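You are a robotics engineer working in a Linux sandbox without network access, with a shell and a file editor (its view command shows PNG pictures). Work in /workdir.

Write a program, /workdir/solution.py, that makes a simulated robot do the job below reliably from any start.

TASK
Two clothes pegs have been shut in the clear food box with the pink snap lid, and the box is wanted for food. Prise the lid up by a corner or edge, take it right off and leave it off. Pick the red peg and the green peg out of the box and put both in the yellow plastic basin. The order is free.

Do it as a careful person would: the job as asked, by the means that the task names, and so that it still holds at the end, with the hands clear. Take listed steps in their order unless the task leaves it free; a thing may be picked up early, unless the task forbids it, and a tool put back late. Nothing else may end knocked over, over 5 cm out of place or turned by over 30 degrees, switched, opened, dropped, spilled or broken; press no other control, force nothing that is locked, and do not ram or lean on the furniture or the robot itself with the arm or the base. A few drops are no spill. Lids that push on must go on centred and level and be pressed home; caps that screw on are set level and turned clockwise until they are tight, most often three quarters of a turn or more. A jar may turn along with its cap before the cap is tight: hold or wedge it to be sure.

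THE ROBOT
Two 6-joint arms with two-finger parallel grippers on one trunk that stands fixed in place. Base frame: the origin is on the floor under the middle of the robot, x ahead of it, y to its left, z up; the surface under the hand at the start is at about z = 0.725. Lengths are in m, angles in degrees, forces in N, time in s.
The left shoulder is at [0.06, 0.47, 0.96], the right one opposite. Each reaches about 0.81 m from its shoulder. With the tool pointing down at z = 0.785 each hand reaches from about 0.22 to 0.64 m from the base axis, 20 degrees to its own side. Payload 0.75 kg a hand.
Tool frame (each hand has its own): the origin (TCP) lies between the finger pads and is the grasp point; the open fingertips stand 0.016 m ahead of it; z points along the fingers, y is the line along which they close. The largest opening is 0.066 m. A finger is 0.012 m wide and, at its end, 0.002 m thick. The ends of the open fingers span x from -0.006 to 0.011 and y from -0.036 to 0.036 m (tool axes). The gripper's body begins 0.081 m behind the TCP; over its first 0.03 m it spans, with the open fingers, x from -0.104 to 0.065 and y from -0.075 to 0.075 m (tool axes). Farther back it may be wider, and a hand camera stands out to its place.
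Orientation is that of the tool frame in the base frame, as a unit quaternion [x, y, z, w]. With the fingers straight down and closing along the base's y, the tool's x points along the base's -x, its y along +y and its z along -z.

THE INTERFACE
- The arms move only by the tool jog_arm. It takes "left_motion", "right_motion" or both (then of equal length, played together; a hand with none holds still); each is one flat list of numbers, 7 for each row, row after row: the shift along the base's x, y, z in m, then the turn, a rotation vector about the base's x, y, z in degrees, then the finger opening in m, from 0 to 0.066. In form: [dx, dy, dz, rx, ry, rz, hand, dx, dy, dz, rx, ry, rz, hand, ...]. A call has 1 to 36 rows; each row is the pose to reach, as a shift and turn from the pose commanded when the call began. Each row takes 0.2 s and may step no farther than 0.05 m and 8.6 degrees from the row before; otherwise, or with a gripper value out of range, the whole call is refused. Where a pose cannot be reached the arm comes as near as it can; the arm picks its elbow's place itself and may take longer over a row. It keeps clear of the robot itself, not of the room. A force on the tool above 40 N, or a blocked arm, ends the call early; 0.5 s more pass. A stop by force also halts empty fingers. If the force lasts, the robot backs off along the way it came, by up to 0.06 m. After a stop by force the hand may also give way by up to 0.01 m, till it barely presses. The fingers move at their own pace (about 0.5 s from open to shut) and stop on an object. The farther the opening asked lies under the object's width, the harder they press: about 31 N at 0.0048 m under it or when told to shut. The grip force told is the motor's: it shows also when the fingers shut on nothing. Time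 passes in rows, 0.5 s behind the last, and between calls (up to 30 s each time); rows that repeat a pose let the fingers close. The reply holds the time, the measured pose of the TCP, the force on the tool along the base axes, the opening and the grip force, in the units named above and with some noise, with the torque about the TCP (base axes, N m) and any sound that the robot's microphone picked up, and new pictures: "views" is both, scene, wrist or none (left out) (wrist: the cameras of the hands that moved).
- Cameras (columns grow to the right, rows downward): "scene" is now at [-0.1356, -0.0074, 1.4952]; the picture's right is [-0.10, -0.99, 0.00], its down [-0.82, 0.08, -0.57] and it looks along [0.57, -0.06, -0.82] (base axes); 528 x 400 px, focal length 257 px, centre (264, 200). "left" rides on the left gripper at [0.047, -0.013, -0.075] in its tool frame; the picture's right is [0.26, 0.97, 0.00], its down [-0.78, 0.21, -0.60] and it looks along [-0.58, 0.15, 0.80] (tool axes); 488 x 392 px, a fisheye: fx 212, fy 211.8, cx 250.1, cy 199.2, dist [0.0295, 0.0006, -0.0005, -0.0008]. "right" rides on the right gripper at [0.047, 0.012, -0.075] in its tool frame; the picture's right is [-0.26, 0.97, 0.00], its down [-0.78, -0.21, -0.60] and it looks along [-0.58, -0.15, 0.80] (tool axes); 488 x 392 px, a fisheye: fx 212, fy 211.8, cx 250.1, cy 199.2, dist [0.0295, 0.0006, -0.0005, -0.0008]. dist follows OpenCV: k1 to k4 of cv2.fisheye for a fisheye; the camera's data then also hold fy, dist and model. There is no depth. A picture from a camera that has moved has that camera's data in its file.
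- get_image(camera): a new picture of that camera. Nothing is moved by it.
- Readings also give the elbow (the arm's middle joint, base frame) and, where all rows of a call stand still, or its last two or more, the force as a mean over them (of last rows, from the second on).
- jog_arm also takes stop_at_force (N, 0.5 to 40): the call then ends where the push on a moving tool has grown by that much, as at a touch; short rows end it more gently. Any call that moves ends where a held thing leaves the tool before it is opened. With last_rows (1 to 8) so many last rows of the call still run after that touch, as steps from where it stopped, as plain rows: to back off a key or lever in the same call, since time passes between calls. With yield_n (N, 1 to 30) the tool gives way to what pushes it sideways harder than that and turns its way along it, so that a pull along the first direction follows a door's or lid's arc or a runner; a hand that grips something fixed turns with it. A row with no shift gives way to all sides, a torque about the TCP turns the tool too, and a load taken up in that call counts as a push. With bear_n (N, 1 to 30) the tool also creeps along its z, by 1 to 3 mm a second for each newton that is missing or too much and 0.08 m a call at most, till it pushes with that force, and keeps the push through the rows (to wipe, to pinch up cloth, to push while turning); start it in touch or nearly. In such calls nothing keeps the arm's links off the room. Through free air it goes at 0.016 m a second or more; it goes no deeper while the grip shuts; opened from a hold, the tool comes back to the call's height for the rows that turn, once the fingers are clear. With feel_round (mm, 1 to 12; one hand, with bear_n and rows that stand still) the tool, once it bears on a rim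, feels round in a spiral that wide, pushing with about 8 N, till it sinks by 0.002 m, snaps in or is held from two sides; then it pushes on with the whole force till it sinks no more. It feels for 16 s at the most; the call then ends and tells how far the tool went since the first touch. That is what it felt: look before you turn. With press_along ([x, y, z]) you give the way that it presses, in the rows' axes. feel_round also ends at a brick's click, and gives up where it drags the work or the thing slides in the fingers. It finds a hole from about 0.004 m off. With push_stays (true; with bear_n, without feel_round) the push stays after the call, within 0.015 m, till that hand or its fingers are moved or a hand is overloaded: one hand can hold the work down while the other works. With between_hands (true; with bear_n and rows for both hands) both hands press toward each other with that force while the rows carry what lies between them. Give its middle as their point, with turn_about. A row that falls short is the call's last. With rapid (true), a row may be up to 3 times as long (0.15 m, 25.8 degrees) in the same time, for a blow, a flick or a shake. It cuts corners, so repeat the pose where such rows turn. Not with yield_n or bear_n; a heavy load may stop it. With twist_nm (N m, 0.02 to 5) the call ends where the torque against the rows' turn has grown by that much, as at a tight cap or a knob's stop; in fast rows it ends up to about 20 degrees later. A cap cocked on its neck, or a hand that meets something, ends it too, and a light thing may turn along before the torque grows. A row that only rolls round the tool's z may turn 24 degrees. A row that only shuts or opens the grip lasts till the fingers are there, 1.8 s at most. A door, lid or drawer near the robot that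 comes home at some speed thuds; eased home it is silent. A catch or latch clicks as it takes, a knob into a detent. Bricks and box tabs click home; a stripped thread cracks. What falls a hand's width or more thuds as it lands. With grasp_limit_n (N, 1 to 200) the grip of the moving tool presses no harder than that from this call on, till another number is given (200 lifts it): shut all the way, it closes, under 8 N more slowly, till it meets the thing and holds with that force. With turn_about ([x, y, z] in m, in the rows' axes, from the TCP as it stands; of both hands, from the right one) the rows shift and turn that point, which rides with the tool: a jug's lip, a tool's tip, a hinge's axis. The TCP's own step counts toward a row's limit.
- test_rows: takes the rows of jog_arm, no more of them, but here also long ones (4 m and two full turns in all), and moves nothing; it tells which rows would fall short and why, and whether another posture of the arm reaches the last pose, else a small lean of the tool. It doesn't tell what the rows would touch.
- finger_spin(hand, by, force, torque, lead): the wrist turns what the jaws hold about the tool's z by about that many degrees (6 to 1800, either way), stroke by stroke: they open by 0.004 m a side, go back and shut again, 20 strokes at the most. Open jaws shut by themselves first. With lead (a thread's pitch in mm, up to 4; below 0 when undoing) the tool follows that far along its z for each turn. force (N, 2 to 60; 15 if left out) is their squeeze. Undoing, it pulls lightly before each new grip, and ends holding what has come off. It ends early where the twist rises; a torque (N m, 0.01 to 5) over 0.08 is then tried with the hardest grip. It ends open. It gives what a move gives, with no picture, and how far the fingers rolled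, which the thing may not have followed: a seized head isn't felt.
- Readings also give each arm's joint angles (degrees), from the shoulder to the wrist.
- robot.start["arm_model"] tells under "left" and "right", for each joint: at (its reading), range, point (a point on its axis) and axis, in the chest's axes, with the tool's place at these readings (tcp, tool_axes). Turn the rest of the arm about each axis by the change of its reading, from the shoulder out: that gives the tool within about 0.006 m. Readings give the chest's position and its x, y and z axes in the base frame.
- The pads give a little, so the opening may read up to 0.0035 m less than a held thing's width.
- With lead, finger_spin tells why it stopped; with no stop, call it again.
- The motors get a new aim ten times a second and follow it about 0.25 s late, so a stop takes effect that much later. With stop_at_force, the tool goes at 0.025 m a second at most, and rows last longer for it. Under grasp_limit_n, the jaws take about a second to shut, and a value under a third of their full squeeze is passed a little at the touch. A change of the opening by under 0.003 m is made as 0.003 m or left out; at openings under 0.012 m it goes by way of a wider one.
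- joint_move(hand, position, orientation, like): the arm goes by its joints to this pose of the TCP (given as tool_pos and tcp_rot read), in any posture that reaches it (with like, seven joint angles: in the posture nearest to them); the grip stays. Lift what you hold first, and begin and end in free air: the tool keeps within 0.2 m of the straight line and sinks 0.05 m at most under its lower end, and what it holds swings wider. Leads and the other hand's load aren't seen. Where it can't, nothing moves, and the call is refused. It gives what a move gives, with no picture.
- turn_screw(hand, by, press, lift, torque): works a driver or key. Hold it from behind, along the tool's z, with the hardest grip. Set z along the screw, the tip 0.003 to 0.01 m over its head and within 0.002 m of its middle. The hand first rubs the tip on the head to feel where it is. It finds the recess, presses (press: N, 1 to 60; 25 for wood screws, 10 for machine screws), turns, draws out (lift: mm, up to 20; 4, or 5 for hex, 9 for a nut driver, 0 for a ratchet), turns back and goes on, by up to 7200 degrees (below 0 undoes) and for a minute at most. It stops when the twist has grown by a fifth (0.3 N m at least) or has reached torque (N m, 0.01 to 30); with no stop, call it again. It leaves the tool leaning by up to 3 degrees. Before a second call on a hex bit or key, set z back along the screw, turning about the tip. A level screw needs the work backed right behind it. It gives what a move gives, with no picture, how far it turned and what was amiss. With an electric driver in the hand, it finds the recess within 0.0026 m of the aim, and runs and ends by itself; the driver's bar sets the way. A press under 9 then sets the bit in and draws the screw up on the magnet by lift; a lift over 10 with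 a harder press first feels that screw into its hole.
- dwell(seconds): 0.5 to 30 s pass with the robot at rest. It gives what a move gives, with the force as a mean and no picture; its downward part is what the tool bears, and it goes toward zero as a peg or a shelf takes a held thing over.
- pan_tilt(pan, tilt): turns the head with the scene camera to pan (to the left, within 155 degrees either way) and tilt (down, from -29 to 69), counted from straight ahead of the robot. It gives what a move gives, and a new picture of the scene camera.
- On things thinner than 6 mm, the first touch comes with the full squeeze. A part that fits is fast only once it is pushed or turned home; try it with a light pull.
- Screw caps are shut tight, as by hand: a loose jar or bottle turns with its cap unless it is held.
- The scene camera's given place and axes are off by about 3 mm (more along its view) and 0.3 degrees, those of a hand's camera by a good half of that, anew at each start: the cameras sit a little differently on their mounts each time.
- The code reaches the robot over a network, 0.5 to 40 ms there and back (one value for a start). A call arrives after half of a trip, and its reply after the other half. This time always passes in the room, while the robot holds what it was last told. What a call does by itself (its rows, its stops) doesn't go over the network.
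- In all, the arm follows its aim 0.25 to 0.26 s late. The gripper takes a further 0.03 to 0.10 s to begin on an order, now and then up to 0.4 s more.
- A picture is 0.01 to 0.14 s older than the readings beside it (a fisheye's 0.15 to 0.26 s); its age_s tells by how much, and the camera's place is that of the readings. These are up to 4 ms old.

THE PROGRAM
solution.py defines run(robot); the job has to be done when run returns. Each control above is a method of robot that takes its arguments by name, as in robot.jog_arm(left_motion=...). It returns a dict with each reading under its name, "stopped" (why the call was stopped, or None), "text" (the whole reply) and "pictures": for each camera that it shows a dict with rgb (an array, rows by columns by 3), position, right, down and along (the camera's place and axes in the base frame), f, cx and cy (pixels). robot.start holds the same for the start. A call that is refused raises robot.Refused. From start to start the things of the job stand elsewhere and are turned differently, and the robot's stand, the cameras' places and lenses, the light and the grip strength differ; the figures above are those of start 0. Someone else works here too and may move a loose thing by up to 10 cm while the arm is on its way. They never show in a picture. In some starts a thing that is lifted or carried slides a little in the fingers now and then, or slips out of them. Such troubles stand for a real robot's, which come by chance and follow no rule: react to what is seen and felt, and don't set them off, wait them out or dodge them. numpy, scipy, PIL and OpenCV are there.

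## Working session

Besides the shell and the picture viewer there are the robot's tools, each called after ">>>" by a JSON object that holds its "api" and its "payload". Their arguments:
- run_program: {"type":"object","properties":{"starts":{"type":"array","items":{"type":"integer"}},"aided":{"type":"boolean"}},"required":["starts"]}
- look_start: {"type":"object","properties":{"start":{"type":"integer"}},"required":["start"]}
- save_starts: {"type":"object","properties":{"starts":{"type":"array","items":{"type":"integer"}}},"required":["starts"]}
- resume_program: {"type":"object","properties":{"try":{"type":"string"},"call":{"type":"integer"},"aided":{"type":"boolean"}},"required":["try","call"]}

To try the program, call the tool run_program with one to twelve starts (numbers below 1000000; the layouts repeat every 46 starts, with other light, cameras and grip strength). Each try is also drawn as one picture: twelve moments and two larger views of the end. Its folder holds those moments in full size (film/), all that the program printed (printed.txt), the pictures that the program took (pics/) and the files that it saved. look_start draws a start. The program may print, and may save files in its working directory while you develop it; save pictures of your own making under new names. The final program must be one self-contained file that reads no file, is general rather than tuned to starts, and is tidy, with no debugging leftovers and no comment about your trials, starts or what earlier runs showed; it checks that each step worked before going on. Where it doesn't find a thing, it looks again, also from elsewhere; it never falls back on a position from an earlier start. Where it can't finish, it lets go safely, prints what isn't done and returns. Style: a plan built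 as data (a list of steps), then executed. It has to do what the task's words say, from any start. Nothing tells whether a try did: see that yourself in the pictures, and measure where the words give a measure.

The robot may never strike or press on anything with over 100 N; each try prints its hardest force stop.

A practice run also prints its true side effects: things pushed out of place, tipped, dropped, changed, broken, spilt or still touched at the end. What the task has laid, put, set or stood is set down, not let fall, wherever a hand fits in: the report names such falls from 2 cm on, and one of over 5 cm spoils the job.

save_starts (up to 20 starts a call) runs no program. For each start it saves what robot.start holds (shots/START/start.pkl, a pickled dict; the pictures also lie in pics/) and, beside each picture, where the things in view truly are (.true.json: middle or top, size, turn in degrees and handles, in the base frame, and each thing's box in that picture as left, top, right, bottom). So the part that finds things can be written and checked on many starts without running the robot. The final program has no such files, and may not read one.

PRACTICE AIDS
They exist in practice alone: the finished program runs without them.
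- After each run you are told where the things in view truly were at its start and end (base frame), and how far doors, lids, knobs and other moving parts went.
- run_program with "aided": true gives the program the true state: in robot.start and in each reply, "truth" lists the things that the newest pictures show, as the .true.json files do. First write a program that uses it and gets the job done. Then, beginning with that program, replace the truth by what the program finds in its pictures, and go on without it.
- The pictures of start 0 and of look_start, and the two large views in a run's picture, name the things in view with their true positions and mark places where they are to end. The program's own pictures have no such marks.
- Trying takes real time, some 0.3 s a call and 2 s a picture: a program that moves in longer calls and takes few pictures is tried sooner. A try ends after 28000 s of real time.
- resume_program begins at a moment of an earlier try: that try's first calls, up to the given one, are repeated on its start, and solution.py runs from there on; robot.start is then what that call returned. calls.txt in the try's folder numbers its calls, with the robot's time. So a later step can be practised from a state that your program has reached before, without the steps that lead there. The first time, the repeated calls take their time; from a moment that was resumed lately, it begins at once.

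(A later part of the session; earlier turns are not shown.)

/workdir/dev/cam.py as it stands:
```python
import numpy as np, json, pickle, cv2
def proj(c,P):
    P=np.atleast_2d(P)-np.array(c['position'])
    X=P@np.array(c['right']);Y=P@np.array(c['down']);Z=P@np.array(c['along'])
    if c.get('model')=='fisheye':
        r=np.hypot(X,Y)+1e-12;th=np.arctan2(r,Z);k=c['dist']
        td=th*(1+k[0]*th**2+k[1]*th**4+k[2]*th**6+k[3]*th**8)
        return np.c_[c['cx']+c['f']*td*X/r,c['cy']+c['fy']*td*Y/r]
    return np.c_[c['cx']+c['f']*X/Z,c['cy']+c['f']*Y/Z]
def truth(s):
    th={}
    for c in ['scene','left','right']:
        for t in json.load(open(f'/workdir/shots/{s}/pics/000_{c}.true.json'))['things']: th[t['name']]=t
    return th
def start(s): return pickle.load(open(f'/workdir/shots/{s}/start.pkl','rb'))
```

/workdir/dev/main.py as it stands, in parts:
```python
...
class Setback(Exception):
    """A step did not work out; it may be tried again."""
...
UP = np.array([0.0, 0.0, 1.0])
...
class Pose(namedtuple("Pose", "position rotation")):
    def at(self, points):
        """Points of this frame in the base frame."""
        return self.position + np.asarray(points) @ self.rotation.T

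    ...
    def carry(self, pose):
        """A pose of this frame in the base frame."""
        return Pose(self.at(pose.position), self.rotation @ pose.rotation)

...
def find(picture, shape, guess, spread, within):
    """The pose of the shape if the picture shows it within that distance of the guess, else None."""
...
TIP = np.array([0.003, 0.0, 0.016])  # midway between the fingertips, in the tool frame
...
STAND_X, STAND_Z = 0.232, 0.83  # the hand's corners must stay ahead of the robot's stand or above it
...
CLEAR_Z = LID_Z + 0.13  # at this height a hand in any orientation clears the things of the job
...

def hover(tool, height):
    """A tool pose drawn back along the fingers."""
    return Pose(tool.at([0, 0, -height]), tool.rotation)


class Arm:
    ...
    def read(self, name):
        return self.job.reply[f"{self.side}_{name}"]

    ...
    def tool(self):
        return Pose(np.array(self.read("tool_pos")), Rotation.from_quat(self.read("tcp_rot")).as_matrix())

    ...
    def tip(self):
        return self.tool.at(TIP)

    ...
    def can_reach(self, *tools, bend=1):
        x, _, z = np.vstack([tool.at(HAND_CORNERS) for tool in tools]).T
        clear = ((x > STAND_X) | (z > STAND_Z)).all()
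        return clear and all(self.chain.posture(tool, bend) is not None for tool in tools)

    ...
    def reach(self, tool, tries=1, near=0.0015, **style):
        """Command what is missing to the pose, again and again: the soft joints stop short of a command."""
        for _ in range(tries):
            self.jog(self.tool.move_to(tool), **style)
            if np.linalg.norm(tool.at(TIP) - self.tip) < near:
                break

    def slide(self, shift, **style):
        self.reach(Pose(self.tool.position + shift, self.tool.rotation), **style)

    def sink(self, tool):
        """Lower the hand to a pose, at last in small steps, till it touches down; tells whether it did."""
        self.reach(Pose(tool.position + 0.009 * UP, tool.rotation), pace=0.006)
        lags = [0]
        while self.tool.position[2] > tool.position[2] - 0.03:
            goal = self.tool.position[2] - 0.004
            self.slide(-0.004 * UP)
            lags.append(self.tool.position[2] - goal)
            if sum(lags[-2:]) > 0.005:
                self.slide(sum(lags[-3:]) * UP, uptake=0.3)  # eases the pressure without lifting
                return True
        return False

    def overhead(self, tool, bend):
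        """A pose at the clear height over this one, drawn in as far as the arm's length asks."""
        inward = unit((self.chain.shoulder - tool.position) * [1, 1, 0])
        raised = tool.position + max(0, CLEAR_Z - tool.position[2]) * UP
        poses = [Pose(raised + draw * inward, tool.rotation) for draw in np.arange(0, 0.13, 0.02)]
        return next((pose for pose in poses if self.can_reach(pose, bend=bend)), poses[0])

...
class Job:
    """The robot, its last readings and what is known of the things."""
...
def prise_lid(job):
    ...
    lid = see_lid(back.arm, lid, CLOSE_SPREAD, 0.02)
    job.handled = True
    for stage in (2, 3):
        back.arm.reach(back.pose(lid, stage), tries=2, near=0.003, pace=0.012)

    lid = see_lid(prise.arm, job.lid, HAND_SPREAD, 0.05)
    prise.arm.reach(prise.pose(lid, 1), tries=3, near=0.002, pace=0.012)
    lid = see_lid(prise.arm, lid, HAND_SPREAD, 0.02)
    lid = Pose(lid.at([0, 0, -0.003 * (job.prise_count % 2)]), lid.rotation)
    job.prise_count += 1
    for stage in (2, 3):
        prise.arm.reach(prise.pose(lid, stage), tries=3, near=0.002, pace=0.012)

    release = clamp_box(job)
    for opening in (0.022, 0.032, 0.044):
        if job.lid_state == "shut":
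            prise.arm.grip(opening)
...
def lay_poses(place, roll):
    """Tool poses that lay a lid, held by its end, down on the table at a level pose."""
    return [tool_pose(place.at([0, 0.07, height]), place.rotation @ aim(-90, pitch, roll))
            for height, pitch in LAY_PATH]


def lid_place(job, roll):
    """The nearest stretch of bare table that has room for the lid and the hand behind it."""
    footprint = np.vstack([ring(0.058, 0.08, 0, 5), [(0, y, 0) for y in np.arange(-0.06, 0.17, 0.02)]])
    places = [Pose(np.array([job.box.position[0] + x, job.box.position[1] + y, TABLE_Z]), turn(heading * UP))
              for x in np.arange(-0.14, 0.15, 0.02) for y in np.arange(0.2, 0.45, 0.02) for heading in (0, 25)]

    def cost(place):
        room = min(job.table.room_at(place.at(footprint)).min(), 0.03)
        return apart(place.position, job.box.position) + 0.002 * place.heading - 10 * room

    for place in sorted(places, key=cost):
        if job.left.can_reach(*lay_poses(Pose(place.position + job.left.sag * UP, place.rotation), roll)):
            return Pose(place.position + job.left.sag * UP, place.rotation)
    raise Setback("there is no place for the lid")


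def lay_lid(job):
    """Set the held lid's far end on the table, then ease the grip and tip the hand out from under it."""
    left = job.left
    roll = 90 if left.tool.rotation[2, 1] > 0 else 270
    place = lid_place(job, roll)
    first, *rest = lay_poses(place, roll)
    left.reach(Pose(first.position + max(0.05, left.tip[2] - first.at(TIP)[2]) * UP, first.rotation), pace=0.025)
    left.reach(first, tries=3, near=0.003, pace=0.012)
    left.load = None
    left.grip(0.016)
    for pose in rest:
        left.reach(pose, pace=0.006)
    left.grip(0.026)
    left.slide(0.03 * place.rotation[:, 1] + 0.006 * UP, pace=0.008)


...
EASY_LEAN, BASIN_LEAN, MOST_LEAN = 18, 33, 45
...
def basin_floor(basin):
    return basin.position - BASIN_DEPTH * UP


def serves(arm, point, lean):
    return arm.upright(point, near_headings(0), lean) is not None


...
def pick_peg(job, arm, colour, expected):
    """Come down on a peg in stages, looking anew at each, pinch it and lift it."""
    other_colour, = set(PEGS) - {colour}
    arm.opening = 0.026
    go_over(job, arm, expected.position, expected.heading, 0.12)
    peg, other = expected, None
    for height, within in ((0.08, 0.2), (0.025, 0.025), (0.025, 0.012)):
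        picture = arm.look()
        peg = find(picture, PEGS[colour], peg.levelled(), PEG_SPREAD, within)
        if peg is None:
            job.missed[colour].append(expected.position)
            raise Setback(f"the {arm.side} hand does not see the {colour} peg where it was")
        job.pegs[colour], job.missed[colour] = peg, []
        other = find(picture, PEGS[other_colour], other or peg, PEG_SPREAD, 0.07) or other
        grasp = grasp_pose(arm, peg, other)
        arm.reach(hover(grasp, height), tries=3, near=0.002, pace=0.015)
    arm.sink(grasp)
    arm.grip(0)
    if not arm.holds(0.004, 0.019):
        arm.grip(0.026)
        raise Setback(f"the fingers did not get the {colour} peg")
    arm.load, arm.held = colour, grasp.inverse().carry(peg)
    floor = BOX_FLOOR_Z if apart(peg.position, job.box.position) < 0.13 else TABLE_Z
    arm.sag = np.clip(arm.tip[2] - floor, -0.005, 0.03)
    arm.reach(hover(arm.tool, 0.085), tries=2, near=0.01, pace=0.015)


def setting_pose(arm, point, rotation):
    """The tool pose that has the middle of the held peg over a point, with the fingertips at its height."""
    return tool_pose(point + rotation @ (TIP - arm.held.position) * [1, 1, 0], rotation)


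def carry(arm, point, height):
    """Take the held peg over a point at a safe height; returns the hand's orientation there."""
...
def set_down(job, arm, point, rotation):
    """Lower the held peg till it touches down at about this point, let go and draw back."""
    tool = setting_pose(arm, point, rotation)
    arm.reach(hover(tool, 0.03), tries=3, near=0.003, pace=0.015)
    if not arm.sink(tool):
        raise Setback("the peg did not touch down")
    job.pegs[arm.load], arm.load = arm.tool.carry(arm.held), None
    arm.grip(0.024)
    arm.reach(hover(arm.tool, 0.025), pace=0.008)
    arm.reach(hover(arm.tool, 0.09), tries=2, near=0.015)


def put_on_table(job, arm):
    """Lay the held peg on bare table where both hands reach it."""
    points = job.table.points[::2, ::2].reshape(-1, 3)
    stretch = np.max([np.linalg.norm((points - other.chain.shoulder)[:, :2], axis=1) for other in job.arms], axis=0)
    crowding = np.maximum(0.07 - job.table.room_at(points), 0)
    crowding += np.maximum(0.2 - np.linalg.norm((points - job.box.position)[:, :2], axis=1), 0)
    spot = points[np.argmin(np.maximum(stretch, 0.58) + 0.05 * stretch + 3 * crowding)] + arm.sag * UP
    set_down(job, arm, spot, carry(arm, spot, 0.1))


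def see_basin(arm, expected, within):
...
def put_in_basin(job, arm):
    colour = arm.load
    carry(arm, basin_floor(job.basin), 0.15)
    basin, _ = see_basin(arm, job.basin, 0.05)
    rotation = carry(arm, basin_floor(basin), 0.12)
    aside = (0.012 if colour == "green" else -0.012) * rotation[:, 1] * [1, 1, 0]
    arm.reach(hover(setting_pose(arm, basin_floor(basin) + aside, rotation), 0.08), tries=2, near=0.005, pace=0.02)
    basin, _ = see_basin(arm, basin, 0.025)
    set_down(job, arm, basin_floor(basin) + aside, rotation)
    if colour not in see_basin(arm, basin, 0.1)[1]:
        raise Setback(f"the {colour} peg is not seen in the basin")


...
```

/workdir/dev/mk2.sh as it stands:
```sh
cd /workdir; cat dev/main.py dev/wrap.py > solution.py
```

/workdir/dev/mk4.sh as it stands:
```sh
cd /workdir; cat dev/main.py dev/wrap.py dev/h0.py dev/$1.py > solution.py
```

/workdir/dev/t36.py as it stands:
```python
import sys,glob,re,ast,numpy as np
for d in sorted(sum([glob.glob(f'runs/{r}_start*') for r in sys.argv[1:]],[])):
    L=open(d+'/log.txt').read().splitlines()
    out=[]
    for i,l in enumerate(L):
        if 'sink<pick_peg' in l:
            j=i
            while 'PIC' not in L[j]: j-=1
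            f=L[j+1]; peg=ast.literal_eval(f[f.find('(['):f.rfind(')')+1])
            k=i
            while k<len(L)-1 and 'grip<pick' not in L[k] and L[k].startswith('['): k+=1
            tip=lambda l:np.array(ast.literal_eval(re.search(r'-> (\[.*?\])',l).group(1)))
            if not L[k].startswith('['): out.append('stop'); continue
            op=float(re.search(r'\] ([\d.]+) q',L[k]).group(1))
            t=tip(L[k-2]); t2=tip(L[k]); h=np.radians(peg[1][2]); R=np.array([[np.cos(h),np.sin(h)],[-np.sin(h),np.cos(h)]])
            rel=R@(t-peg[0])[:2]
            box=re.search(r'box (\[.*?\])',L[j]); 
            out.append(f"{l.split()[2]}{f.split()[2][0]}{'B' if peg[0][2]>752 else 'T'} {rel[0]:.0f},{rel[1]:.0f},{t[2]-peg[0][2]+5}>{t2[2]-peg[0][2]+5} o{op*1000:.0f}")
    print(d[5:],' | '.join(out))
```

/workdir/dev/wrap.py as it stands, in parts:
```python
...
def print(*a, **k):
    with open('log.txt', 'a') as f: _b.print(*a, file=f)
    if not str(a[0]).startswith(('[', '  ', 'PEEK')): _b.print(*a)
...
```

View /tmp/a.png

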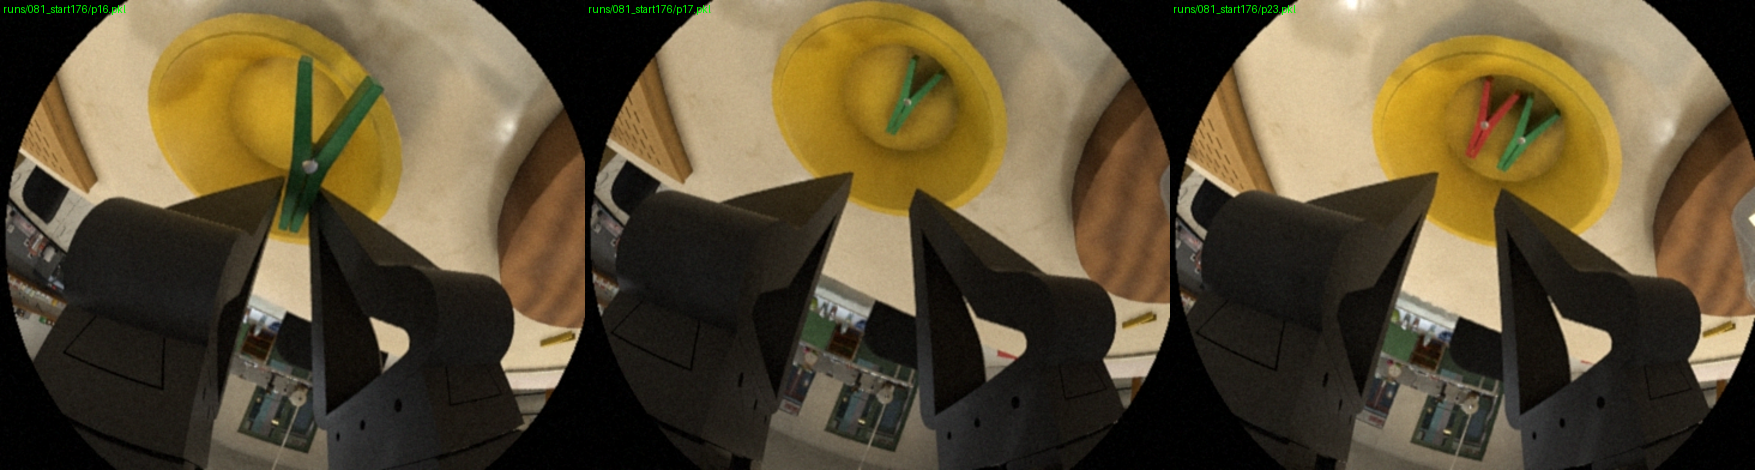

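```bash
cd /workdir && python dev/t36.py 080 081; grep -n -B14 -A3 "stopped in row" runs/080_start146/log.txt | cut -c1-130 | head -30; python - <<'E'
p='dev/main.py'; s=open(p).read()
def rep(a,b):
    global s
    assert s.count(a)==1,(s.count(a),a)
    s=s.replace(a,b)
rep('''def hover(tool, height):''','''def raised(tool, height):
    return Pose(tool.position + height * UP, tool.rotation)


def hover(tool, height):''')
rep("self.reach(Pose(tool.position + 0.009 * UP, tool.rotation), pace=0.006)","self.reach(raised(tool, 0.009), pace=0.006)")
rep('''        raised = tool.position + max(0, CLEAR_Z - tool.position[2]) * UP
        poses = [Pose(raised + draw * inward''','''        high = raised(tool, max(0, CLEAR_Z - tool.position[2]))
        poses = [Pose(high.position + draw * inward''')
rep('''        if job.left.can_reach(*lay_poses(Pose(place.position + job.left.sag * UP, place.rotation), roll)):
            return Pose(place.position + job.left.sag * UP, place.rotation)
''','''        if job.left.can_reach(*lay_poses(raised(place, job.left.sag), roll)):
            return raised(place, job.left.sag)
''')
rep("left.reach(Pose(first.position + max(0.05, left.tip[2] - first.at(TIP)[2]) * UP, first.rotation), pace=0.025)","left.reach(raised(first, max(0.05, left.tip[2] - first.at(TIP)[2])), pace=0.025)")
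rep("    lid = Pose(lid.at([0, 0, -0.003 * (job.prise_count % 2)]), lid.rotation)","    lid = raised(lid, -0.003 * (job.prise_count % 2))")
rep('''    def overhead(self, tool, bend):''','''    def rise(self, height):
        """Leave a touch straight upward, so that nothing is dragged along, then draw back along the fingers."""
        self.slide(0.025 * UP, tries=2, near=0.012, pace=0.008)
        self.reach(hover(self.tool, height - 0.025), tries=2, near=0.015, pace=0.015)

    def overhead(self, tool, bend):''')
rep("    arm.reach(hover(arm.tool, 0.085), tries=2, near=0.01, pace=0.015)\n","    arm.rise(0.09)\n")
rep('''    arm.reach(hover(tool, 0.03), tries=3, near=0.003, pace=0.015)
    if not arm.sink(tool):''','''    for height in (arm.tool.position[2] - tool.position[2], 0.03):
        arm.reach(raised(tool, height), tries=2, near=0.003, pace=0.015)
    if not arm.sink(tool):''')
rep('''    arm.reach(hover(arm.tool, 0.025), pace=0.008)
    arm.reach(hover(arm.tool, 0.09), tries=2, near=0.015)
''','''    arm.rise(0.06)
''')
rep('''    aside = (0.012 if colour == "green" else -0.012) * rotation[:, 1] * [1, 1, 0]
''','''    aside = rotation @ [0, 0.011 if colour == "green" else -0.011, 0.02] * [1, 1, 0]  # room for the leaning fingers
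''')
rep('''    if colour not in see_basin(arm, basin, 0.1)[1]:''','''    arm.reach(hover(setting_pose(arm, basin_floor(basin), rotation), 0.11), tries=2, near=0.015)
    if colour not in see_basin(arm, basin, 0.1)[1]:''')
rep('''    spot = points[np.argmin(np.maximum(stretch, 0.58) + 0.05 * stretch + 3 * crowding)] + arm.sag * UP
    set_down(job, arm, spot, carry(arm, spot, 0.1))
''','''    for spot in points[np.argsort(np.maximum(stretch, 0.58) + 0.05 * stretch + 3 * crowding)[:200]]:
        if all(serves(other, spot - [0.02, 0, 0], MOST_LEAN) for other in job.arms):
            set_down(job, arm, spot + arm.sag * UP, carry(arm, spot + arm.sag * UP, 0.1))
            return
    raise Setback("there is no place for the peg")
''')
open(p,'w').write(s)
E
cat > dev/t38.py <<'E'
import sys,glob,pickle,numpy as np
sys.path.insert(0,'dev')
from main import *
from cam import truth,start
class R: Refused=RuntimeError
r=R(); r.start=start(13); job=Job(r)
for x in np.arange(0.26,0.42,0.02):
    print(round(x,2),[ (''.join(str(int(serves(a,np.array([x,y,0.725]),m))) for m in (18,33,45))) for y in (-0.08,-0.04,0,0.04,0.08) for a in job.arms])
E
python dev/t38.py
```

```text
080_start146 lgB 23,-2,3>3 o12 | lrB 9,-0,2>2 o14
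080_start151 lgB 19,-2,6>6 o12
080_start176 lgB 23,-1,2>3 o11 | lrB 10,-1,7>7 o13
080_start183 lgB 21,-1,1>1 o11 | lrB 9,-1,2>3 o14
080_start264 lgB 15,2,4>5 o13 | lrB 11,-2,10>11 o13
080_start266 lgB 19,3,6>6 o12 | lrB 7,2,4>5 o14
081_start176 
59-[64.6] look<see_lid l [0, 0, 0] -> [394, 360, 859] F [-7, -1, 7] 0.0081 q   
60-  PIC #9 left box [390, 255, 789] 85 0 | peg [381, 249, 769] 85 0 | basin [409, 39, 751] -100 0 | peg [407, 267, 769] 85 0 | li
61-   FIND #9 lid ([378, 247, 815], [-0.9, 2.6, -7.0], 'moved', [3, -1, 0]) 0.0
62-[66.7] prise_lid<<module> l [2, -18, -65] -> [397, 343, 793] F [-6, 0, 9] 0.0081 q   
63-[67.6] prise_lid<<module> l [-4, -2, 0] -> [396, 342, 793] F [6, 2, 2] 0.0081 q   
64-[68.5] prise_lid<<module> l [3, 2, 10] -> [397, 341, 796] F [6, 1, -13] 0.0081 q   
65-[69.7] prise_lid<<module> l [-5, -20, -2] -> [391, 324, 796] F [6, 3, -8] 0.0081 q   
66-[70.6] prise_lid<<module> l [1, -1, -9] -> [393, 324, 796] F [-6, 3, 8] 0.0078 q   
67-[72.2] jog_both<clamp_box l [-1, -2, 2] -> [393, 322, 795] F [-6, 3, 7] 0.0075 q   
68-[72.2] jog_both<clamp_box r [-2, 2, 7] -> [389, 198, 814] F [-8, -15, 2] 0.0661 q   
69-[73.8] jog_both<clamp_box l [-3, -5, 0] -> [393, 322, 795] F [0, 10, 2] 0.0075 q   
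70-[73.8] jog_both<clamp_box r [-7, 4, 4] -> [389, 198, 814] F [-6, -18, 3] 0.0661 q   
71-[75.3] jog_both<clamp_box l [-3, -4, 0] -> [394, 322, 795] F [0, 14, 4] 0.0075 q   
72-[75.3] jog_both<clamp_box r [-5, 4, 6] -> [388, 198, 813] F [1, -12, 1] 0.0661 q   
73:[76.7] jog_both<clamp_box l [-4, -6, 0] -> [395, 322, 795] F [1, 1, -5] 0.0078 q   stopped in row 5 (right hand): the force on 
74:[76.7] jog_both<clamp_box r [-7, 5, 7] -> [388, 198, 814] F [-5, -7, 1] 0.0661 q   stopped in row 5 (right hand): the force on 
75:prise the lid up: stopped in row 5 (right hand): the force on the tool passed its limit at 40 N (the readings are from after th
76-[78.3] regroup<<module> l [-20, 45, 20] -> [375, 366, 811] F [5, 1, -13] 0.0081 q   
77-[79.8] regroup<<module> r [2, -40, 50] -> [387, 160, 848] F [16, 22, -8] 0.0661 q   
78-[81.3] travel<park l [-3, -1, 130] -> [374, 366, 940] F [3, -2, -8] 0.0081 q   
0.26 ['000', '000', '000', '000', '000', '000', '000', '000', '000', '000']
0.28 ['000', '111', '000', '111', '000', '000', '111', '000', '111', '000']
0.3 ['111', '111', '111', '111', '111', '111', '111', '111', '111', '111']
0.32 ['111', '111', '111', '111', '111', '111', '111', '111', '111', '111']
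0.34 ['011', '111', '111', '111', '111', '111', '111', '111', '111', '011']
0.36 ['011', '111', '111', '111', '111', '111', '111', '111', '111', '011']
0.38 ['011', '111', '111', '111', '111', '111', '111', '111', '111', '011']
0.4 ['011', '111', '111', '111', '111', '111', '111', '111', '111', '011']
```

```bash
cd /workdir && python - <<'E'
p='dev/main.py'; s=open(p).read()
def rep(a,b):
    global s
    assert s.count(a)==1,(s.count(a),a)
    s=s.replace(a,b)
rep('''    for spot in points[np.argsort(np.maximum(stretch, 0.58) + 0.05 * stretch + 3 * crowding)[:200]]:
        if all(serves(other, spot - [0.02, 0, 0], MOST_LEAN) for other in job.arms):
            set_down(job, arm, spot + arm.sag * UP, carry(arm, spot + arm.sag * UP, 0.1))
            return
    raise Setback("there is no place for the peg")
''','''    spot = points[np.argmin(np.maximum(stretch, 0.58) + 0.05 * stretch + 3 * crowding)] + arm.sag * UP
    set_down(job, arm, spot, carry(arm, spot, 0.1))
''')
rep('''    points = job.table.points[::2, ::2].reshape(-1, 3)
''','''    points = job.table.points[::2, ::2].reshape(-1, 3)
    points = points[points[:, 0] > STAND_X + 0.09]
''')
open(p,'w').write(s)
E
sh dev/mk2.sh; cat > dev/sm2.py <<'E'
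"""per run: box / basin displacement from the truth in the log, grasp events"""
import sys,glob,re,ast,numpy as np
for d in sorted(sum([glob.glob(f'runs/{r}_start*') for r in sys.argv[1:]],[])):
    L=open(d+'/log.txt').read().splitlines(); out=[]
    for name in ('box','basin'):
        v=[(ast.literal_eval(m.group(1)),float(m.group(2))) for l in L if 'PIC' in l for m in [re.search(name+r' (\[.*?\]) (\S+)',l)] if m]
        if v: out.append(f"{name} {np.subtract(v[-1][0],v[0][0])[:2].tolist()} {v[-1][1]-v[0][1]:.0f}")
    pop=[re.search(r'\] ([\d.]+) q',l).group(1) for l in L if l.startswith('[') and ' pop' in l]
    ev=[l[:70] for l in L if not l.startswith(('[',' ','Done'))]
    ev+=[w+'@'+l[1:l.find(']')] for l in L if l.startswith('[') for w in ('snap','thud','would meet') if w in l[l.find(' q'):]][:4]
    print(d[5:],*out,'pop',*pop,*ev)
E
```

```text
(no output)
```

>>> {"api": "run_program", "payload": {"starts": [151,176,153,154,155,156,157,158,159,160], "aided": true}}

```text
start 151: the program ran to its end; ended at 137 s after 103 calls; force stops 0; side effects: peg is still touched; peg jaw is still touched; picture: runs/082_start151/film.png
truly, at the start (base frame, m): food box middle [0.416, 0.05, 0.789], turned 90.0 degrees; plastic basin middle [0.529, -0.24, 0.751], turned -21.0 degrees; lid middle [0.416, 0.05, 0.816], turned 90.0 degrees; round chopping board middle [0.436, 0.05, 0.742], turned 90.0 degrees; clothes peg middle [0.617, 0.244, 0.73], turned 90.0 degrees; clothes peg jaw middle [0.617, 0.255, 0.73], turned to -0.0 degrees (shut 0.0, open 26.0)
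truly, at the end (base frame, m): food box middle [0.42, 0.036, 0.789], turned 86.0 degrees; clothes peg middle [0.411, 0.033, 0.769], turned 86.0 degrees; plastic basin middle [0.529, -0.24, 0.751], turned -21.0 degrees; clothes peg middle [0.299, 0.563, 0.984], turned 85.0 degrees; clothes peg jaw middle [0.3, 0.573, 0.984], turned to -0.0 degrees (shut 0.0, open 26.0); tea cup middle [0.451, -0.619, 0.781], turned 90.0 degrees; tea cup middle [0.458, -0.695, 0.781], turned 90.0 degrees; tea cup middle [0.522, -0.698, 0.781], turned 90.0 degrees; teapot lid middle [0.618, -0.666, 0.888], turned -120.0 degrees; tea tray middle [0.565, -0.55, 0.742], turned 87.0 degrees; teapot middle [0.619, -0.663, 0.818], turned -120.0 degrees; lid middle [0.405, 0.302, 0.73], turned 91.0 degrees; garlic clove middle [0.434, -0.854, 0.732], turned 136.0 degrees; stone pestle middle [0.534, -0.849, 0.8], turned 90.0 degrees
truly, parts that move: clothes peg jaw turns from 0 (shut) to 26 (open) degrees: -0 at the start, -0 to -0 on the way, -0 at the end; clothes peg jaw turns from 0 (shut) to 26 (open) degrees: -0 at the start, -0 to -0 on the way, -0 at the end; clothes peg jaw turns from 0 (shut) to 26 (open) degrees: -0 at the start, -0 to -0 on the way, -0 at the end; clothes peg jaw turns from 0 (shut) to 26 (open) degrees: -0 at the start, -0 to -0 on the way, -0 at the end; clothes peg jaw turns from 0 (shut) to 26 (open) degrees: -0 at the start, -0 to -0 on the way, -0 at the end; clothes peg jaw turns from 0 (shut) to 26 (open) degrees: -0 at the start, -0 to -0 on the way, -0 at the end; clothes peg jaw turns from 0 (shut) to 26 (open) degrees: -0 at the start, -0 to -0 on the way, -0 at the end; clothes peg jaw turns from 0 (shut) to 26 (open) degrees: -0 at the start, -0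 to -0 on the way, -0 at the end
put the green peg in the basin: the left hand does not reach the place for the peg
put the green peg in the basin: the left hand does not reach the place for the peg
put the green peg in the basin: the left hand does not reach the place for the peg
put the green peg in the basin: the left hand does not reach the place for the peg
put the green peg in the basin: the left hand does not reach the place for the peg
put the green peg in the basin: the left hand does not reach the place for the peg
put the green peg in the basin: the left hand does not reach the place for the peg
put the green peg in the basin: the left hand does not reach the place for the peg
let go: the left hand does not reach the place for the peg
let go: the left hand does not reach the place for the peg
let go: the left hand does not reach the place for the peg
Not done: put the green peg in the basin; put the red peg in the basin; check the basin; clear the hands

start 176: the program ran to its end; ended at 236 s after 190 calls; force stops 0; side effects: none; picture: runs/082_start176/film.png
truly, at the start (base frame, m): food box middle [0.4, 0.275, 0.789], turned 90.0 degrees; plastic basin middle [0.531, 0.001, 0.751], turned -5.0 degrees; lid middle [0.4, 0.275, 0.816], turned 90.0 degrees; round chopping board middle [0.42, 0.275, 0.742], turned 90.0 degrees; clothes peg middle [0.601, 0.469, 0.73], turned 90.0 degrees; clothes peg jaw middle [0.601, 0.48, 0.73], turned to -0.0 degrees (shut 0.0, open 26.0)
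truly, at the end (base frame, m): food box middle [0.408, 0.237, 0.789], turned 89.0 degrees; clothes peg middle [0.533, -0.027, 0.731], turned 2.0 degrees; plastic basin middle [0.533, -0.001, 0.751], turned -4.0 degrees; clothes peg middle [0.53, -0.002, 0.734], turned 91.0 degrees; lid middle [0.391, 0.55, 0.73], turned 90.0 degrees; tea cup middle [0.501, -0.569, 0.781], turned 90.0 degrees; tea cup middle [0.508, -0.645, 0.781], turned 90.0 degrees; tea cup middle [0.572, -0.648, 0.781], turned 90.0 degrees; teapot lid middle [0.668, -0.616, 0.888], turned -120.0 degrees; garlic clove middle [0.526, -0.772, 0.732], turned 161.0 degrees; tea tray middle [0.615, -0.5, 0.742], turned 87.0 degrees; clothes peg jaw middle [0.601, 0.48, 0.73], turned to -0.0 degrees (shut 0.0, open 26.0); clothes peg middle [0.601, 0.469, 0.73], turned 90.0 degrees; round chopping board middle [0.42, 0.275, 0.742], turned 90.0 degrees; teapot middle [0.669, -0.613, 0.818], turned -120.0 degrees; stone pestle middle [0.584, -0.799, 0.8], turned 90.0 degrees
truly, parts that move: clothes peg jaw turns from 0 (shut) to 26 (open) degrees: -0 at the start, -0 to -0 on the way, -0 at the end; clothes peg jaw turns from 0 (shut) to 26 (open) degrees: -0 at the start, -0 to -0 on the way, -0 at the end; clothes peg jaw turns from 0 (shut) to 26 (open) degrees: -0 at the start, -0 to -0 on the way, -0 at the end; clothes peg jaw turns from 0 (shut) to 26 (open) degrees: -0 at the start, -0 to -0 on the way, -0 at the end; clothes peg jaw turns from 0 (shut) to 26 (open) degrees: -0 at the start, -0 to -0 on the way, -0 at the end; clothes peg jaw turns from 0 (shut) to 26 (open) degrees: -0 at the start, -0 to -0 on the way, -0 at the end; clothes peg jaw turns from 0 (shut) to 26 (open) degrees: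 -0 at the start, -0 to -0 on the way, -0 at the end; clothes peg jaw turns from 0 (shut) to 26 (open) degrees: -0 at the start, -0 to -0 on the way, -0 at the end
Done: the lid is off and both pegs are in the basin.

start 153: the program ran to its end; ended at 300 s after 243 calls; force stops 0; side effects: none; picture: runs/082_start153/film.png
truly, at the start (base frame, m): food box middle [0.45, 0.148, 0.789], turned 90.0 degrees; plastic basin middle [0.574, -0.135, 0.751], turned -125.0 degrees; lid middle [0.45, 0.148, 0.816], turned 90.0 degrees; round chopping board middle [0.47, 0.148, 0.742], turned 90.0 degrees; clothes peg middle [0.651, 0.342, 0.73], turned 90.0 degrees; clothes peg jaw middle [0.651, 0.353, 0.73], turned to -0.0 degrees (shut 0.0, open 26.0)
truly, at the end (base frame, m): food box middle [0.461, 0.119, 0.789], turned 85.0 degrees; clothes peg middle [0.558, -0.162, 0.734], turned 84.0 degrees; plastic basin middle [0.564, -0.143, 0.751], turned -126.0 degrees; tea cup middle [0.551, -0.569, 0.781], turned 90.0 degrees; tea cup middle [0.558, -0.645, 0.781], turned 90.0 degrees; lid middle [0.458, 0.413, 0.73], turned 94.0 degrees; tea cup middle [0.622, -0.648, 0.781], turned 90.0 degrees; teapot lid middle [0.718, -0.616, 0.888], turned -120.0 degrees; garlic clove middle [0.576, -0.772, 0.732], turned 161.0 degrees; tea tray middle [0.665, -0.5, 0.742], turned 87.0 degrees; stone pestle middle [0.634, -0.799, 0.8], turned 90.0 degrees; teapot middle [0.719, -0.613, 0.818], turned -120.0 degrees
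truly, parts that move: clothes peg jaw turns from 0 (shut) to 26 (open) degrees: -0 at the start, -0 to -0 on the way, -0 at the end; clothes peg jaw turns from 0 (shut) to 26 (open) degrees: -0 at the start, -0 to -0 on the way, -0 at the end; clothes peg jaw turns from 0 (shut) to 26 (open) degrees: -0 at the start, -0 to -0 on the way, -0 at the end; clothes peg jaw turns from 0 (shut) to 26 (open) degrees: -0 at the start, -0 to -0 on the way, -0 at the end; clothes peg jaw turns from 0 (shut) to 26 (open) degrees: -0 at the start, -0 to -0 on the way, -0 at the end; clothes peg jaw turns from 0 (shut) to 26 (open) degrees: -0 at the start, -0 to -0 on the way, -0 at the end; clothes peg jaw turns from 0 (shut) to 26 (open) degrees: -0 at the start, -0 to -0 on the way, -0 at the end; clothes peg jaw turns from 0 (shut) to 26 (open) degrees: -0 at the start, -0 to -0 on the way, -0 at the end
Done: the lid is off and both pegs are in the basin.

start 154: the program ran to its end; ended at 317 s after 258 calls; force stops 0; side effects: none; picture: runs/082_start154/film.png
truly, at the start (base frame, m): food box middle [0.4, 0.149, 0.789], turned 90.0 degrees; plastic basin middle [0.517, -0.109, 0.751], turned -10.0 degrees; lid middle [0.4, 0.149, 0.816], turned 90.0 degrees; round chopping board middle [0.42, 0.149, 0.742], turned 90.0 degrees; clothes peg middle [0.601, 0.343, 0.73], turned 90.0 degrees; clothes peg jaw middle [0.601, 0.354, 0.73], turned to -0.0 degrees (shut 0.0, open 26.0)
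truly, at the end (base frame, m): food box middle [0.407, 0.12, 0.789], turned 88.0 degrees; clothes peg middle [0.509, -0.123, 0.734], turned 118.0 degrees; plastic basin middle [0.506, -0.11, 0.751], turned -9.0 degrees; tea cup middle [0.502, -0.569, 0.781], turned 90.0 degrees; tea cup middle [0.508, -0.645, 0.781], turned 90.0 degrees; lid middle [0.385, 0.407, 0.73], turned 91.0 degrees; tea cup middle [0.573, -0.648, 0.781], turned 90.0 degrees; teapot lid middle [0.668, -0.616, 0.888], turned -120.0 degrees; garlic clove middle [0.527, -0.772, 0.732], turned 161.0 degrees; tea tray middle [0.615, -0.5, 0.742], turned 87.0 degrees; teapot middle [0.67, -0.613, 0.818], turned -120.0 degrees; stone pestle middle [0.584, -0.799, 0.8], turned 90.0 degrees
truly, parts that move: clothes peg jaw turns from 0 (shut) to 26 (open) degrees: -0 at the start, -0 to -0 on the way, -0 at the end; clothes peg jaw turns from 0 (shut) to 26 (open) degrees: -0 at the start, -0 to -0 on the way, -0 at the end; clothes peg jaw turns from 0 (shut) to 26 (open) degrees: -0 at the start, -0 to -0 on the way, -0 at the end; clothes peg jaw turns from 0 (shut) to 26 (open) degrees: -0 at the start, -0 to -0 on the way, -0 at the end; clothes peg jaw turns from 0 (shut) to 26 (open) degrees: -0 at the start, -0 to -0 on the way, -0 at the end; clothes peg jaw turns from 0 (shut) to 26 (open) degrees: -0 at the start, -0 to -0 on the way, -0 at the end; clothes peg jaw turns from 0 (shut) to 26 (open) degrees: -0 at the start, -0 to -0 on the way, -0 at the end; clothes peg jaw turns from 0 (shut) to 26 (open) degrees: -0 at the start, -0 to -0 on the way, -0 at the end
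Done: the lid is off and both pegs are in the basin.

start 155: the program ran to its end; ended at 313 s after 256 calls; force stops 0; side effects: none; picture: runs/082_start155/film.png
truly, at the start (base frame, m): food box middle [0.539, 0.15, 0.789], turned 90.0 degrees; plastic basin middle [0.482, -0.103, 0.751], turned -72.0 degrees; lid middle [0.539, 0.15, 0.816], turned 90.0 degrees; round chopping board middle [0.559, 0.15, 0.742], turned 90.0 degrees; clothes peg middle [0.74, 0.344, 0.73], turned 90.0 degrees; clothes peg jaw middle [0.74, 0.355, 0.73], turned to -0.0 degrees (shut 0.0, open 26.0)
truly, at the end (base frame, m): food box middle [0.541, 0.133, 0.789], turned 90.0 degrees; clothes peg middle [0.478, -0.118, 0.735], turned 87.0 degrees; plastic basin middle [0.482, -0.1, 0.751], turned -71.0 degrees; clothes peg middle [0.475, -0.093, 0.734], turned 94.0 degrees; tea cup middle [0.551, -0.519, 0.781], turned 90.0 degrees; tea cup middle [0.558, -0.595, 0.781], turned 90.0 degrees; lid middle [0.436, 0.374, 0.73], turned 89.0 degrees; tea cup middle [0.622, -0.598, 0.781], turned 90.0 degrees; garlic clove middle [0.535, -0.72, 0.732], turned 111.0 degrees; garlic clove middle [0.534, -0.754, 0.732], turned 136.0 degrees; garlic clove middle [0.576, -0.722, 0.732], turned 161.0 degrees; garlic clove middle [0.575, -0.756, 0.732], turned -174.0 degrees; teapot lid middle [0.718, -0.566, 0.888], turned -120.0 degrees; stone pestle middle [0.634, -0.749, 0.8], turned 90.0 degrees; tea tray middle [0.665, -0.45, 0.742], turned 87.0 degrees; teapot middle [0.719, -0.563, 0.818], turned -120.0 degrees
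truly, parts that move: clothes peg jaw turns from 0 (shut) to 26 (open) degrees: -0 at the start, -0 to -0 on the way, -0 at the end; clothes peg jaw turns from 0 (shut) to 26 (open) degrees: -0 at the start, -0 to -0 on the way, -0 at the end; clothes peg jaw turns from 0 (shut) to 26 (open) degrees: -0 at the start, -0 to -0 on the way, -0 at the end; clothes peg jaw turns from 0 (shut) to 26 (open) degrees: -0 at the start, -0 to -0 on the way, -0 at the end; clothes peg jaw turns from 0 (shut) to 26 (open) degrees: -0 at the start, -0 to -0 on the way, -0 at the end; clothes peg jaw turns from 0 (shut) to 26 (open) degrees: -0 at the start, -0 to -0 on the way, -0 at the end; clothes peg jaw turns from 0 (shut) to 26 (open) degrees: -0 at the start, -0 to -0 on the way, -0 at the end; clothes peg jaw turns from 0 (shut) to 26 (open) degrees: -0 at the start, -0 to -0 on the way, -0 at the end
Done: the lid is off and both pegs are in the basin.

start 156: the program ran to its end; ended at 325 s after 265 calls; force stops 0; side effects: none; picture: runs/082_start156/film.png
truly, at the start (base frame, m): food box middle [0.554, 0.1, 0.789], turned 90.0 degrees; plastic basin middle [0.521, -0.196, 0.751], turned -13.0 degrees; lid middle [0.554, 0.1, 0.816], turned 90.0 degrees; round chopping board middle [0.574, 0.1, 0.742], turned 90.0 degrees
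truly, at the end (base frame, m): food box middle [0.557, 0.081, 0.789], turned 91.0 degrees; clothes peg middle [0.508, -0.206, 0.734], turned 91.0 degrees; plastic basin middle [0.515, -0.192, 0.751], turned -13.0 degrees; clothes peg middle [0.51, -0.182, 0.734], turned 91.0 degrees; tea cup middle [0.551, -0.569, 0.781], turned 90.0 degrees; tea cup middle [0.558, -0.645, 0.781], turned 90.0 degrees; tea cup middle [0.622, -0.648, 0.781], turned 90.0 degrees; lid middle [0.459, 0.324, 0.73], turned 91.0 degrees; garlic clove middle [0.535, -0.77, 0.732], turned 111.0 degrees; teapot lid middle [0.718, -0.616, 0.888], turned -120.0 degrees; garlic clove middle [0.576, -0.772, 0.732], turned 161.0 degrees; tea tray middle [0.665, -0.5, 0.742], turned 87.0 degrees; garlic clove middle [0.575, -0.806, 0.732], turned -174.0 degrees; stone pestle middle [0.634, -0.799, 0.8], turned 90.0 degrees; teapot middle [0.719, -0.613, 0.818], turned -120.0 degrees
truly, parts that move: clothes peg jaw turns from 0 (shut) to 26 (open) degrees: -0 at the start, -0 to -0 on the way, -0 at the end; clothes peg jaw turns from 0 (shut) to 26 (open) degrees: -0 at the start, -0 to -0 on the way, -0 at the end; clothes peg jaw turns from 0 (shut) to 26 (open) degrees: -0 at the start, -0 to -0 on the way, -0 at the end; clothes peg jaw turns from 0 (shut) to 26 (open) degrees: -0 at the start, -0 to -0 on the way, -0 at the end; clothes peg jaw turns from 0 (shut) to 26 (open) degrees: -0 at the start, -0 to -0 on the way, -0 at the end; clothes peg jaw turns from 0 (shut) to 26 (open) degrees: -0 at the start, -0 to -0 on the way, -0 at the end; clothes peg jaw turns from 0 (shut) to 26 (open) degrees: -0 at the start, -0 to -0 on the way, -0 at the end; clothes peg jaw turns from 0 (shut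) to 26 (open) degrees: -0 at the start, -0 to -0 on the way, -0 at the end
Done: the lid is off and both pegs are in the basin.

start 157: the program ran to its end; ended at 341 s after 263 calls; force stops 0; side effects: none; picture: runs/082_start157/film.png
truly, at the start (base frame, m): food box middle [0.4, 0.229, 0.789], turned 90.0 degrees; plastic basin middle [0.49, -0.127, 0.751], turned 97.0 degrees; lid middle [0.4, 0.229, 0.816], turned 90.0 degrees; round chopping board middle [0.42, 0.229, 0.742], turned 90.0 degrees; clothes peg middle [0.601, 0.423, 0.73], turned 90.0 degrees; clothes peg jaw middle [0.601, 0.434, 0.73], turned to -0.0 degrees (shut 0.0, open 26.0)
truly, at the end (base frame, m): food box middle [0.414, 0.217, 0.789], turned 87.0 degrees; clothes peg middle [0.33, 0.002, 0.727], turned 21.0 degrees; plastic basin middle [0.486, -0.126, 0.751], turned 97.0 degrees; clothes peg middle [0.479, -0.125, 0.734], turned 118.0 degrees; tea cup middle [0.502, -0.569, 0.781], turned 90.0 degrees; lid middle [0.365, 0.473, 0.73], turned 92.0 degrees; tea cup middle [0.508, -0.645, 0.781], turned 90.0 degrees; tea cup middle [0.573, -0.648, 0.781], turned 90.0 degrees; teapot lid middle [0.668, -0.616, 0.888], turned -120.0 degrees; tea tray middle [0.615, -0.5, 0.742], turned 87.0 degrees; teapot middle [0.67, -0.613, 0.818], turned -120.0 degrees; stone pestle middle [0.584, -0.799, 0.8], turned 90.0 degrees; garlic clove middle [0.525, -0.805, 0.732], turned -174.0 degrees; clothes peg jaw middle [0.601, 0.434, 0.73], turned to -0.0 degrees (shut 0.0, open 26.0); clothes peg middle [0.601, 0.423, 0.73], turned 90.0 degrees; round chopping board middle [0.42, 0.229, 0.742], turned 90.0 degrees
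truly, parts that move: clothes peg jaw turns from 0 (shut) to 26 (open) degrees: -0 at the start, -0 to -0 on the way, -0 at the end; clothes peg jaw turns from 0 (shut) to 26 (open) degrees: -0 at the start, -0 to -0 on the way, -0 at the end; clothes peg jaw turns from 0 (shut) to 26 (open) degrees: -0 at the start, -0 to -0 on the way, -0 at the end; clothes peg jaw turns from 0 (shut) to 26 (open) degrees: -0 at the start, -0 to -0 on the way, -0 at the end; clothes peg jaw turns from 0 (shut) to 26 (open) degrees: -0 at the start, -0 to -0 on the way, -0 at the end; clothes peg jaw turns from 0 (shut) to 26 (open) degrees: -0 at the start, -0 to -0 on the way, -0 at the end; clothes peg jaw turns from 0 (shut) to 26 (open) degrees: -0 at the start, -0 to -0 on the way, -0 at the end; clothes peg jaw turns from 0 (shut) to 26 (open) degrees: -0 at the start, -0 to -0 on the way, -0 at the end
put the red peg in the basin: the right hand does not reach the peg
put the red peg in the basin: the right hand does not reach the peg
put the red peg in the basin: the right hand does not reach the peg
put the red peg in the basin: the right hand does not reach the peg
put the red peg in the basin: the right hand does not reach the peg
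put the red peg in the basin: the right hand does not reach the peg
put the red peg in the basin: the right hand does not reach the peg
put the red peg in the basin: the right hand does not reach the peg
Not done: put the red peg in the basin; check the basin; clear the hands

start 158: the program ran to its end; ended at 313 s after 252 calls; force stops 0; side effects: none; picture: runs/082_start158/film.png
truly, at the start (base frame, m): food box middle [0.501, 0.1, 0.789], turned 90.0 degrees; plastic basin middle [0.553, -0.188, 0.751], turned -82.0 degrees; lid middle [0.501, 0.1, 0.816], turned 90.0 degrees; round chopping board middle [0.521, 0.1, 0.742], turned 90.0 degrees; clothes peg middle [0.702, 0.294, 0.73], turned 90.0 degrees; clothes peg jaw middle [0.702, 0.305, 0.73], turned to -0.0 degrees (shut 0.0, open 26.0)
truly, at the end (base frame, m): food box middle [0.52, 0.092, 0.789], turned 90.0 degrees; clothes peg middle [0.545, -0.205, 0.734], turned 87.0 degrees; plastic basin middle [0.552, -0.188, 0.751], turned -82.0 degrees; tea cup middle [0.551, -0.569, 0.781], turned 90.0 degrees; tea cup middle [0.558, -0.645, 0.781], turned 90.0 degrees; lid middle [0.441, 0.337, 0.73], turned 96.0 degrees; tea cup middle [0.622, -0.648, 0.781], turned 90.0 degrees; garlic clove middle [0.535, -0.77, 0.732], turned 111.0 degrees; teapot lid middle [0.718, -0.616, 0.888], turned -120.0 degrees; garlic clove middle [0.576, -0.772, 0.732], turned 161.0 degrees; tea tray middle [0.665, -0.5, 0.742], turned 87.0 degrees; stone pestle middle [0.634, -0.799, 0.8], turned 90.0 degrees; teapot middle [0.719, -0.613, 0.818], turned -120.0 degrees
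truly, parts that move: clothes peg jaw turns from 0 (shut) to 26 (open) degrees: -0 at the start, -0 to -0 on the way, -0 at the end; clothes peg jaw turns from 0 (shut) to 26 (open) degrees: -0 at the start, -0 to -0 on the way, -0 at the end; clothes peg jaw turns from 0 (shut) to 26 (open) degrees: -0 at the start, -0 to -0 on the way, -0 at the end; clothes peg jaw turns from 0 (shut) to 26 (open) degrees: -0 at the start, -0 to -0 on the way, -0 at the end; clothes peg jaw turns from 0 (shut) to 26 (open) degrees: -0 at the start, -0 to -0 on the way, -0 at the end; clothes peg jaw turns from 0 (shut) to 26 (open) degrees: -0 at the start, -0 to -0 on the way, -0 at the end; clothes peg jaw turns from 0 (shut) to 26 (open) degrees: -0 at the start, -0 to -0 on the way, -0 at the end; clothes peg jaw turns from 0 (shut) to 26 (open) degrees: -0 at the start, -0 to -0 on the way, -0 at the end
Done: the lid is off and both pegs are in the basin.

start 159: the program ran to its end; ended at 316 s after 263 calls; force stops 0; side effects: none; picture: runs/082_start159/film.png
truly, at the start (base frame, m): food box middle [0.51, 0.15, 0.789], turned 90.0 degrees; plastic basin middle [0.541, -0.077, 0.751], turned 93.0 degrees; lid middle [0.51, 0.15, 0.816], turned 90.0 degrees; round chopping board middle [0.53, 0.15, 0.742], turned 90.0 degrees; clothes peg middle [0.711, 0.344, 0.73], turned 90.0 degrees; clothes peg jaw middle [0.711, 0.355, 0.73], turned to -0.0 degrees (shut 0.0, open 26.0)
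truly, at the end (base frame, m): food box middle [0.516, 0.14, 0.789], turned 83.0 degrees; clothes peg middle [0.525, -0.094, 0.741], turned 61.0 degrees; plastic basin middle [0.535, -0.081, 0.751], turned 94.0 degrees; tea cup middle [0.458, -0.595, 0.781], turned 90.0 degrees; tea cup middle [0.451, -0.519, 0.781], turned 90.0 degrees; tea cup middle [0.522, -0.598, 0.781], turned 90.0 degrees; teapot lid middle [0.618, -0.566, 0.888], turned -120.0 degrees; garlic clove middle [0.435, -0.72, 0.732], turned 111.0 degrees; lid middle [0.411, 0.37, 0.73], turned 97.0 degrees; garlic clove middle [0.476, -0.722, 0.732], turned 161.0 degrees; stone pestle middle [0.534, -0.749, 0.8], turned 90.0 degrees; garlic clove middle [0.475, -0.756, 0.732], turned -174.0 degrees; teapot middle [0.619, -0.563, 0.818], turned -120.0 degrees; tea tray middle [0.565, -0.45, 0.742], turned 87.0 degrees; stone mortar middle [0.534, -0.854, 0.767], turned 90.0 degrees
truly, parts that move: clothes peg jaw turns from 0 (shut) to 26 (open) degrees: -0 at the start, -0 to -0 on the way, -0 at the end; clothes peg jaw turns from 0 (shut) to 26 (open) degrees: -0 at the start, -0 to -0 on the way, -0 at the end; clothes peg jaw turns from 0 (shut) to 26 (open) degrees: -0 at the start, -0 to -0 on the way, -0 at the end; clothes peg jaw turns from 0 (shut) to 26 (open) degrees: -0 at the start, -0 to -0 on the way, -0 at the end; clothes peg jaw turns from 0 (shut) to 26 (open) degrees: -0 at the start, -0 to -0 on the way, -0 at the end; clothes peg jaw turns from 0 (shut) to 26 (open) degrees: -0 at the start, -0 to -0 on the way, -0 at the end; clothes peg jaw turns from 0 (shut) to 26 (open) degrees: -0 at the start, -0 to -0 on the way, -0 at the end; clothes peg jaw turns from 0 (shut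) to 26 (open) degrees: -0 at the start, -0 to -0 on the way, -0 at the end
Done: the lid is off and both pegs are in the basin.

start 160: the program ran to its end; ended at 315 s after 261 calls; force stops 0; side effects: none; picture: runs/082_start160/film.png
truly, at the start (base frame, m): food box middle [0.477, 0.1, 0.789], turned 90.0 degrees; plastic basin middle [0.584, -0.196, 0.751], turned -167.0 degrees; lid middle [0.477, 0.1, 0.816], turned 90.0 degrees; round chopping board middle [0.497, 0.1, 0.742], turned 90.0 degrees
truly, at the end (base frame, m): food box middle [0.483, 0.078, 0.789], turned 88.0 degrees; clothes peg middle [0.574, -0.215, 0.734], turned 107.0 degrees; plastic basin middle [0.569, -0.2, 0.751], turned -166.0 degrees; tea cup middle [0.451, -0.569, 0.781], turned 90.0 degrees; tea cup middle [0.458, -0.645, 0.781], turned 90.0 degrees; tea cup middle [0.522, -0.648, 0.781], turned 90.0 degrees; teapot lid middle [0.618, -0.616, 0.888], turned -120.0 degrees; tea tray middle [0.565, -0.5, 0.742], turned 87.0 degrees; teapot middle [0.619, -0.613, 0.818], turned -120.0 degrees; lid middle [0.377, 0.323, 0.73], turned 89.0 degrees; garlic clove middle [0.434, -0.804, 0.732], turned 136.0 degrees; stone pestle middle [0.534, -0.799, 0.8], turned 90.0 degrees; garlic clove middle [0.475, -0.806, 0.732], turned -174.0 degrees
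truly, parts that move: clothes peg jaw turns from 0 (shut) to 26 (open) degrees: -0 at the start, -0 to -0 on the way, -0 at the end; clothes peg jaw turns from 0 (shut) to 26 (open) degrees: -0 at the start, -0 to -0 on the way, -0 at the end; clothes peg jaw turns from 0 (shut) to 26 (open) degrees: -0 at the start, -0 to -0 on the way, -0 at the end; clothes peg jaw turns from 0 (shut) to 26 (open) degrees: -0 at the start, -0 to -0 on the way, -0 at the end; clothes peg jaw turns from 0 (shut) to 26 (open) degrees: -0 at the start, -0 to -0 on the way, -0 at the end; clothes peg jaw turns from 0 (shut) to 26 (open) degrees: -0 at the start, -0 to -0 on the way, -0 at the end; clothes peg jaw turns from 0 (shut) to 26 (open) degrees: -0 at the start, -0 to -0 on the way, -0 at the end; clothes peg jaw turns from 0 (shut) to 26 (open) degrees: -0 at the start, -0 to -0 on the way, -0 at the end
Done: the lid is off and both pegs are in the basin.
```

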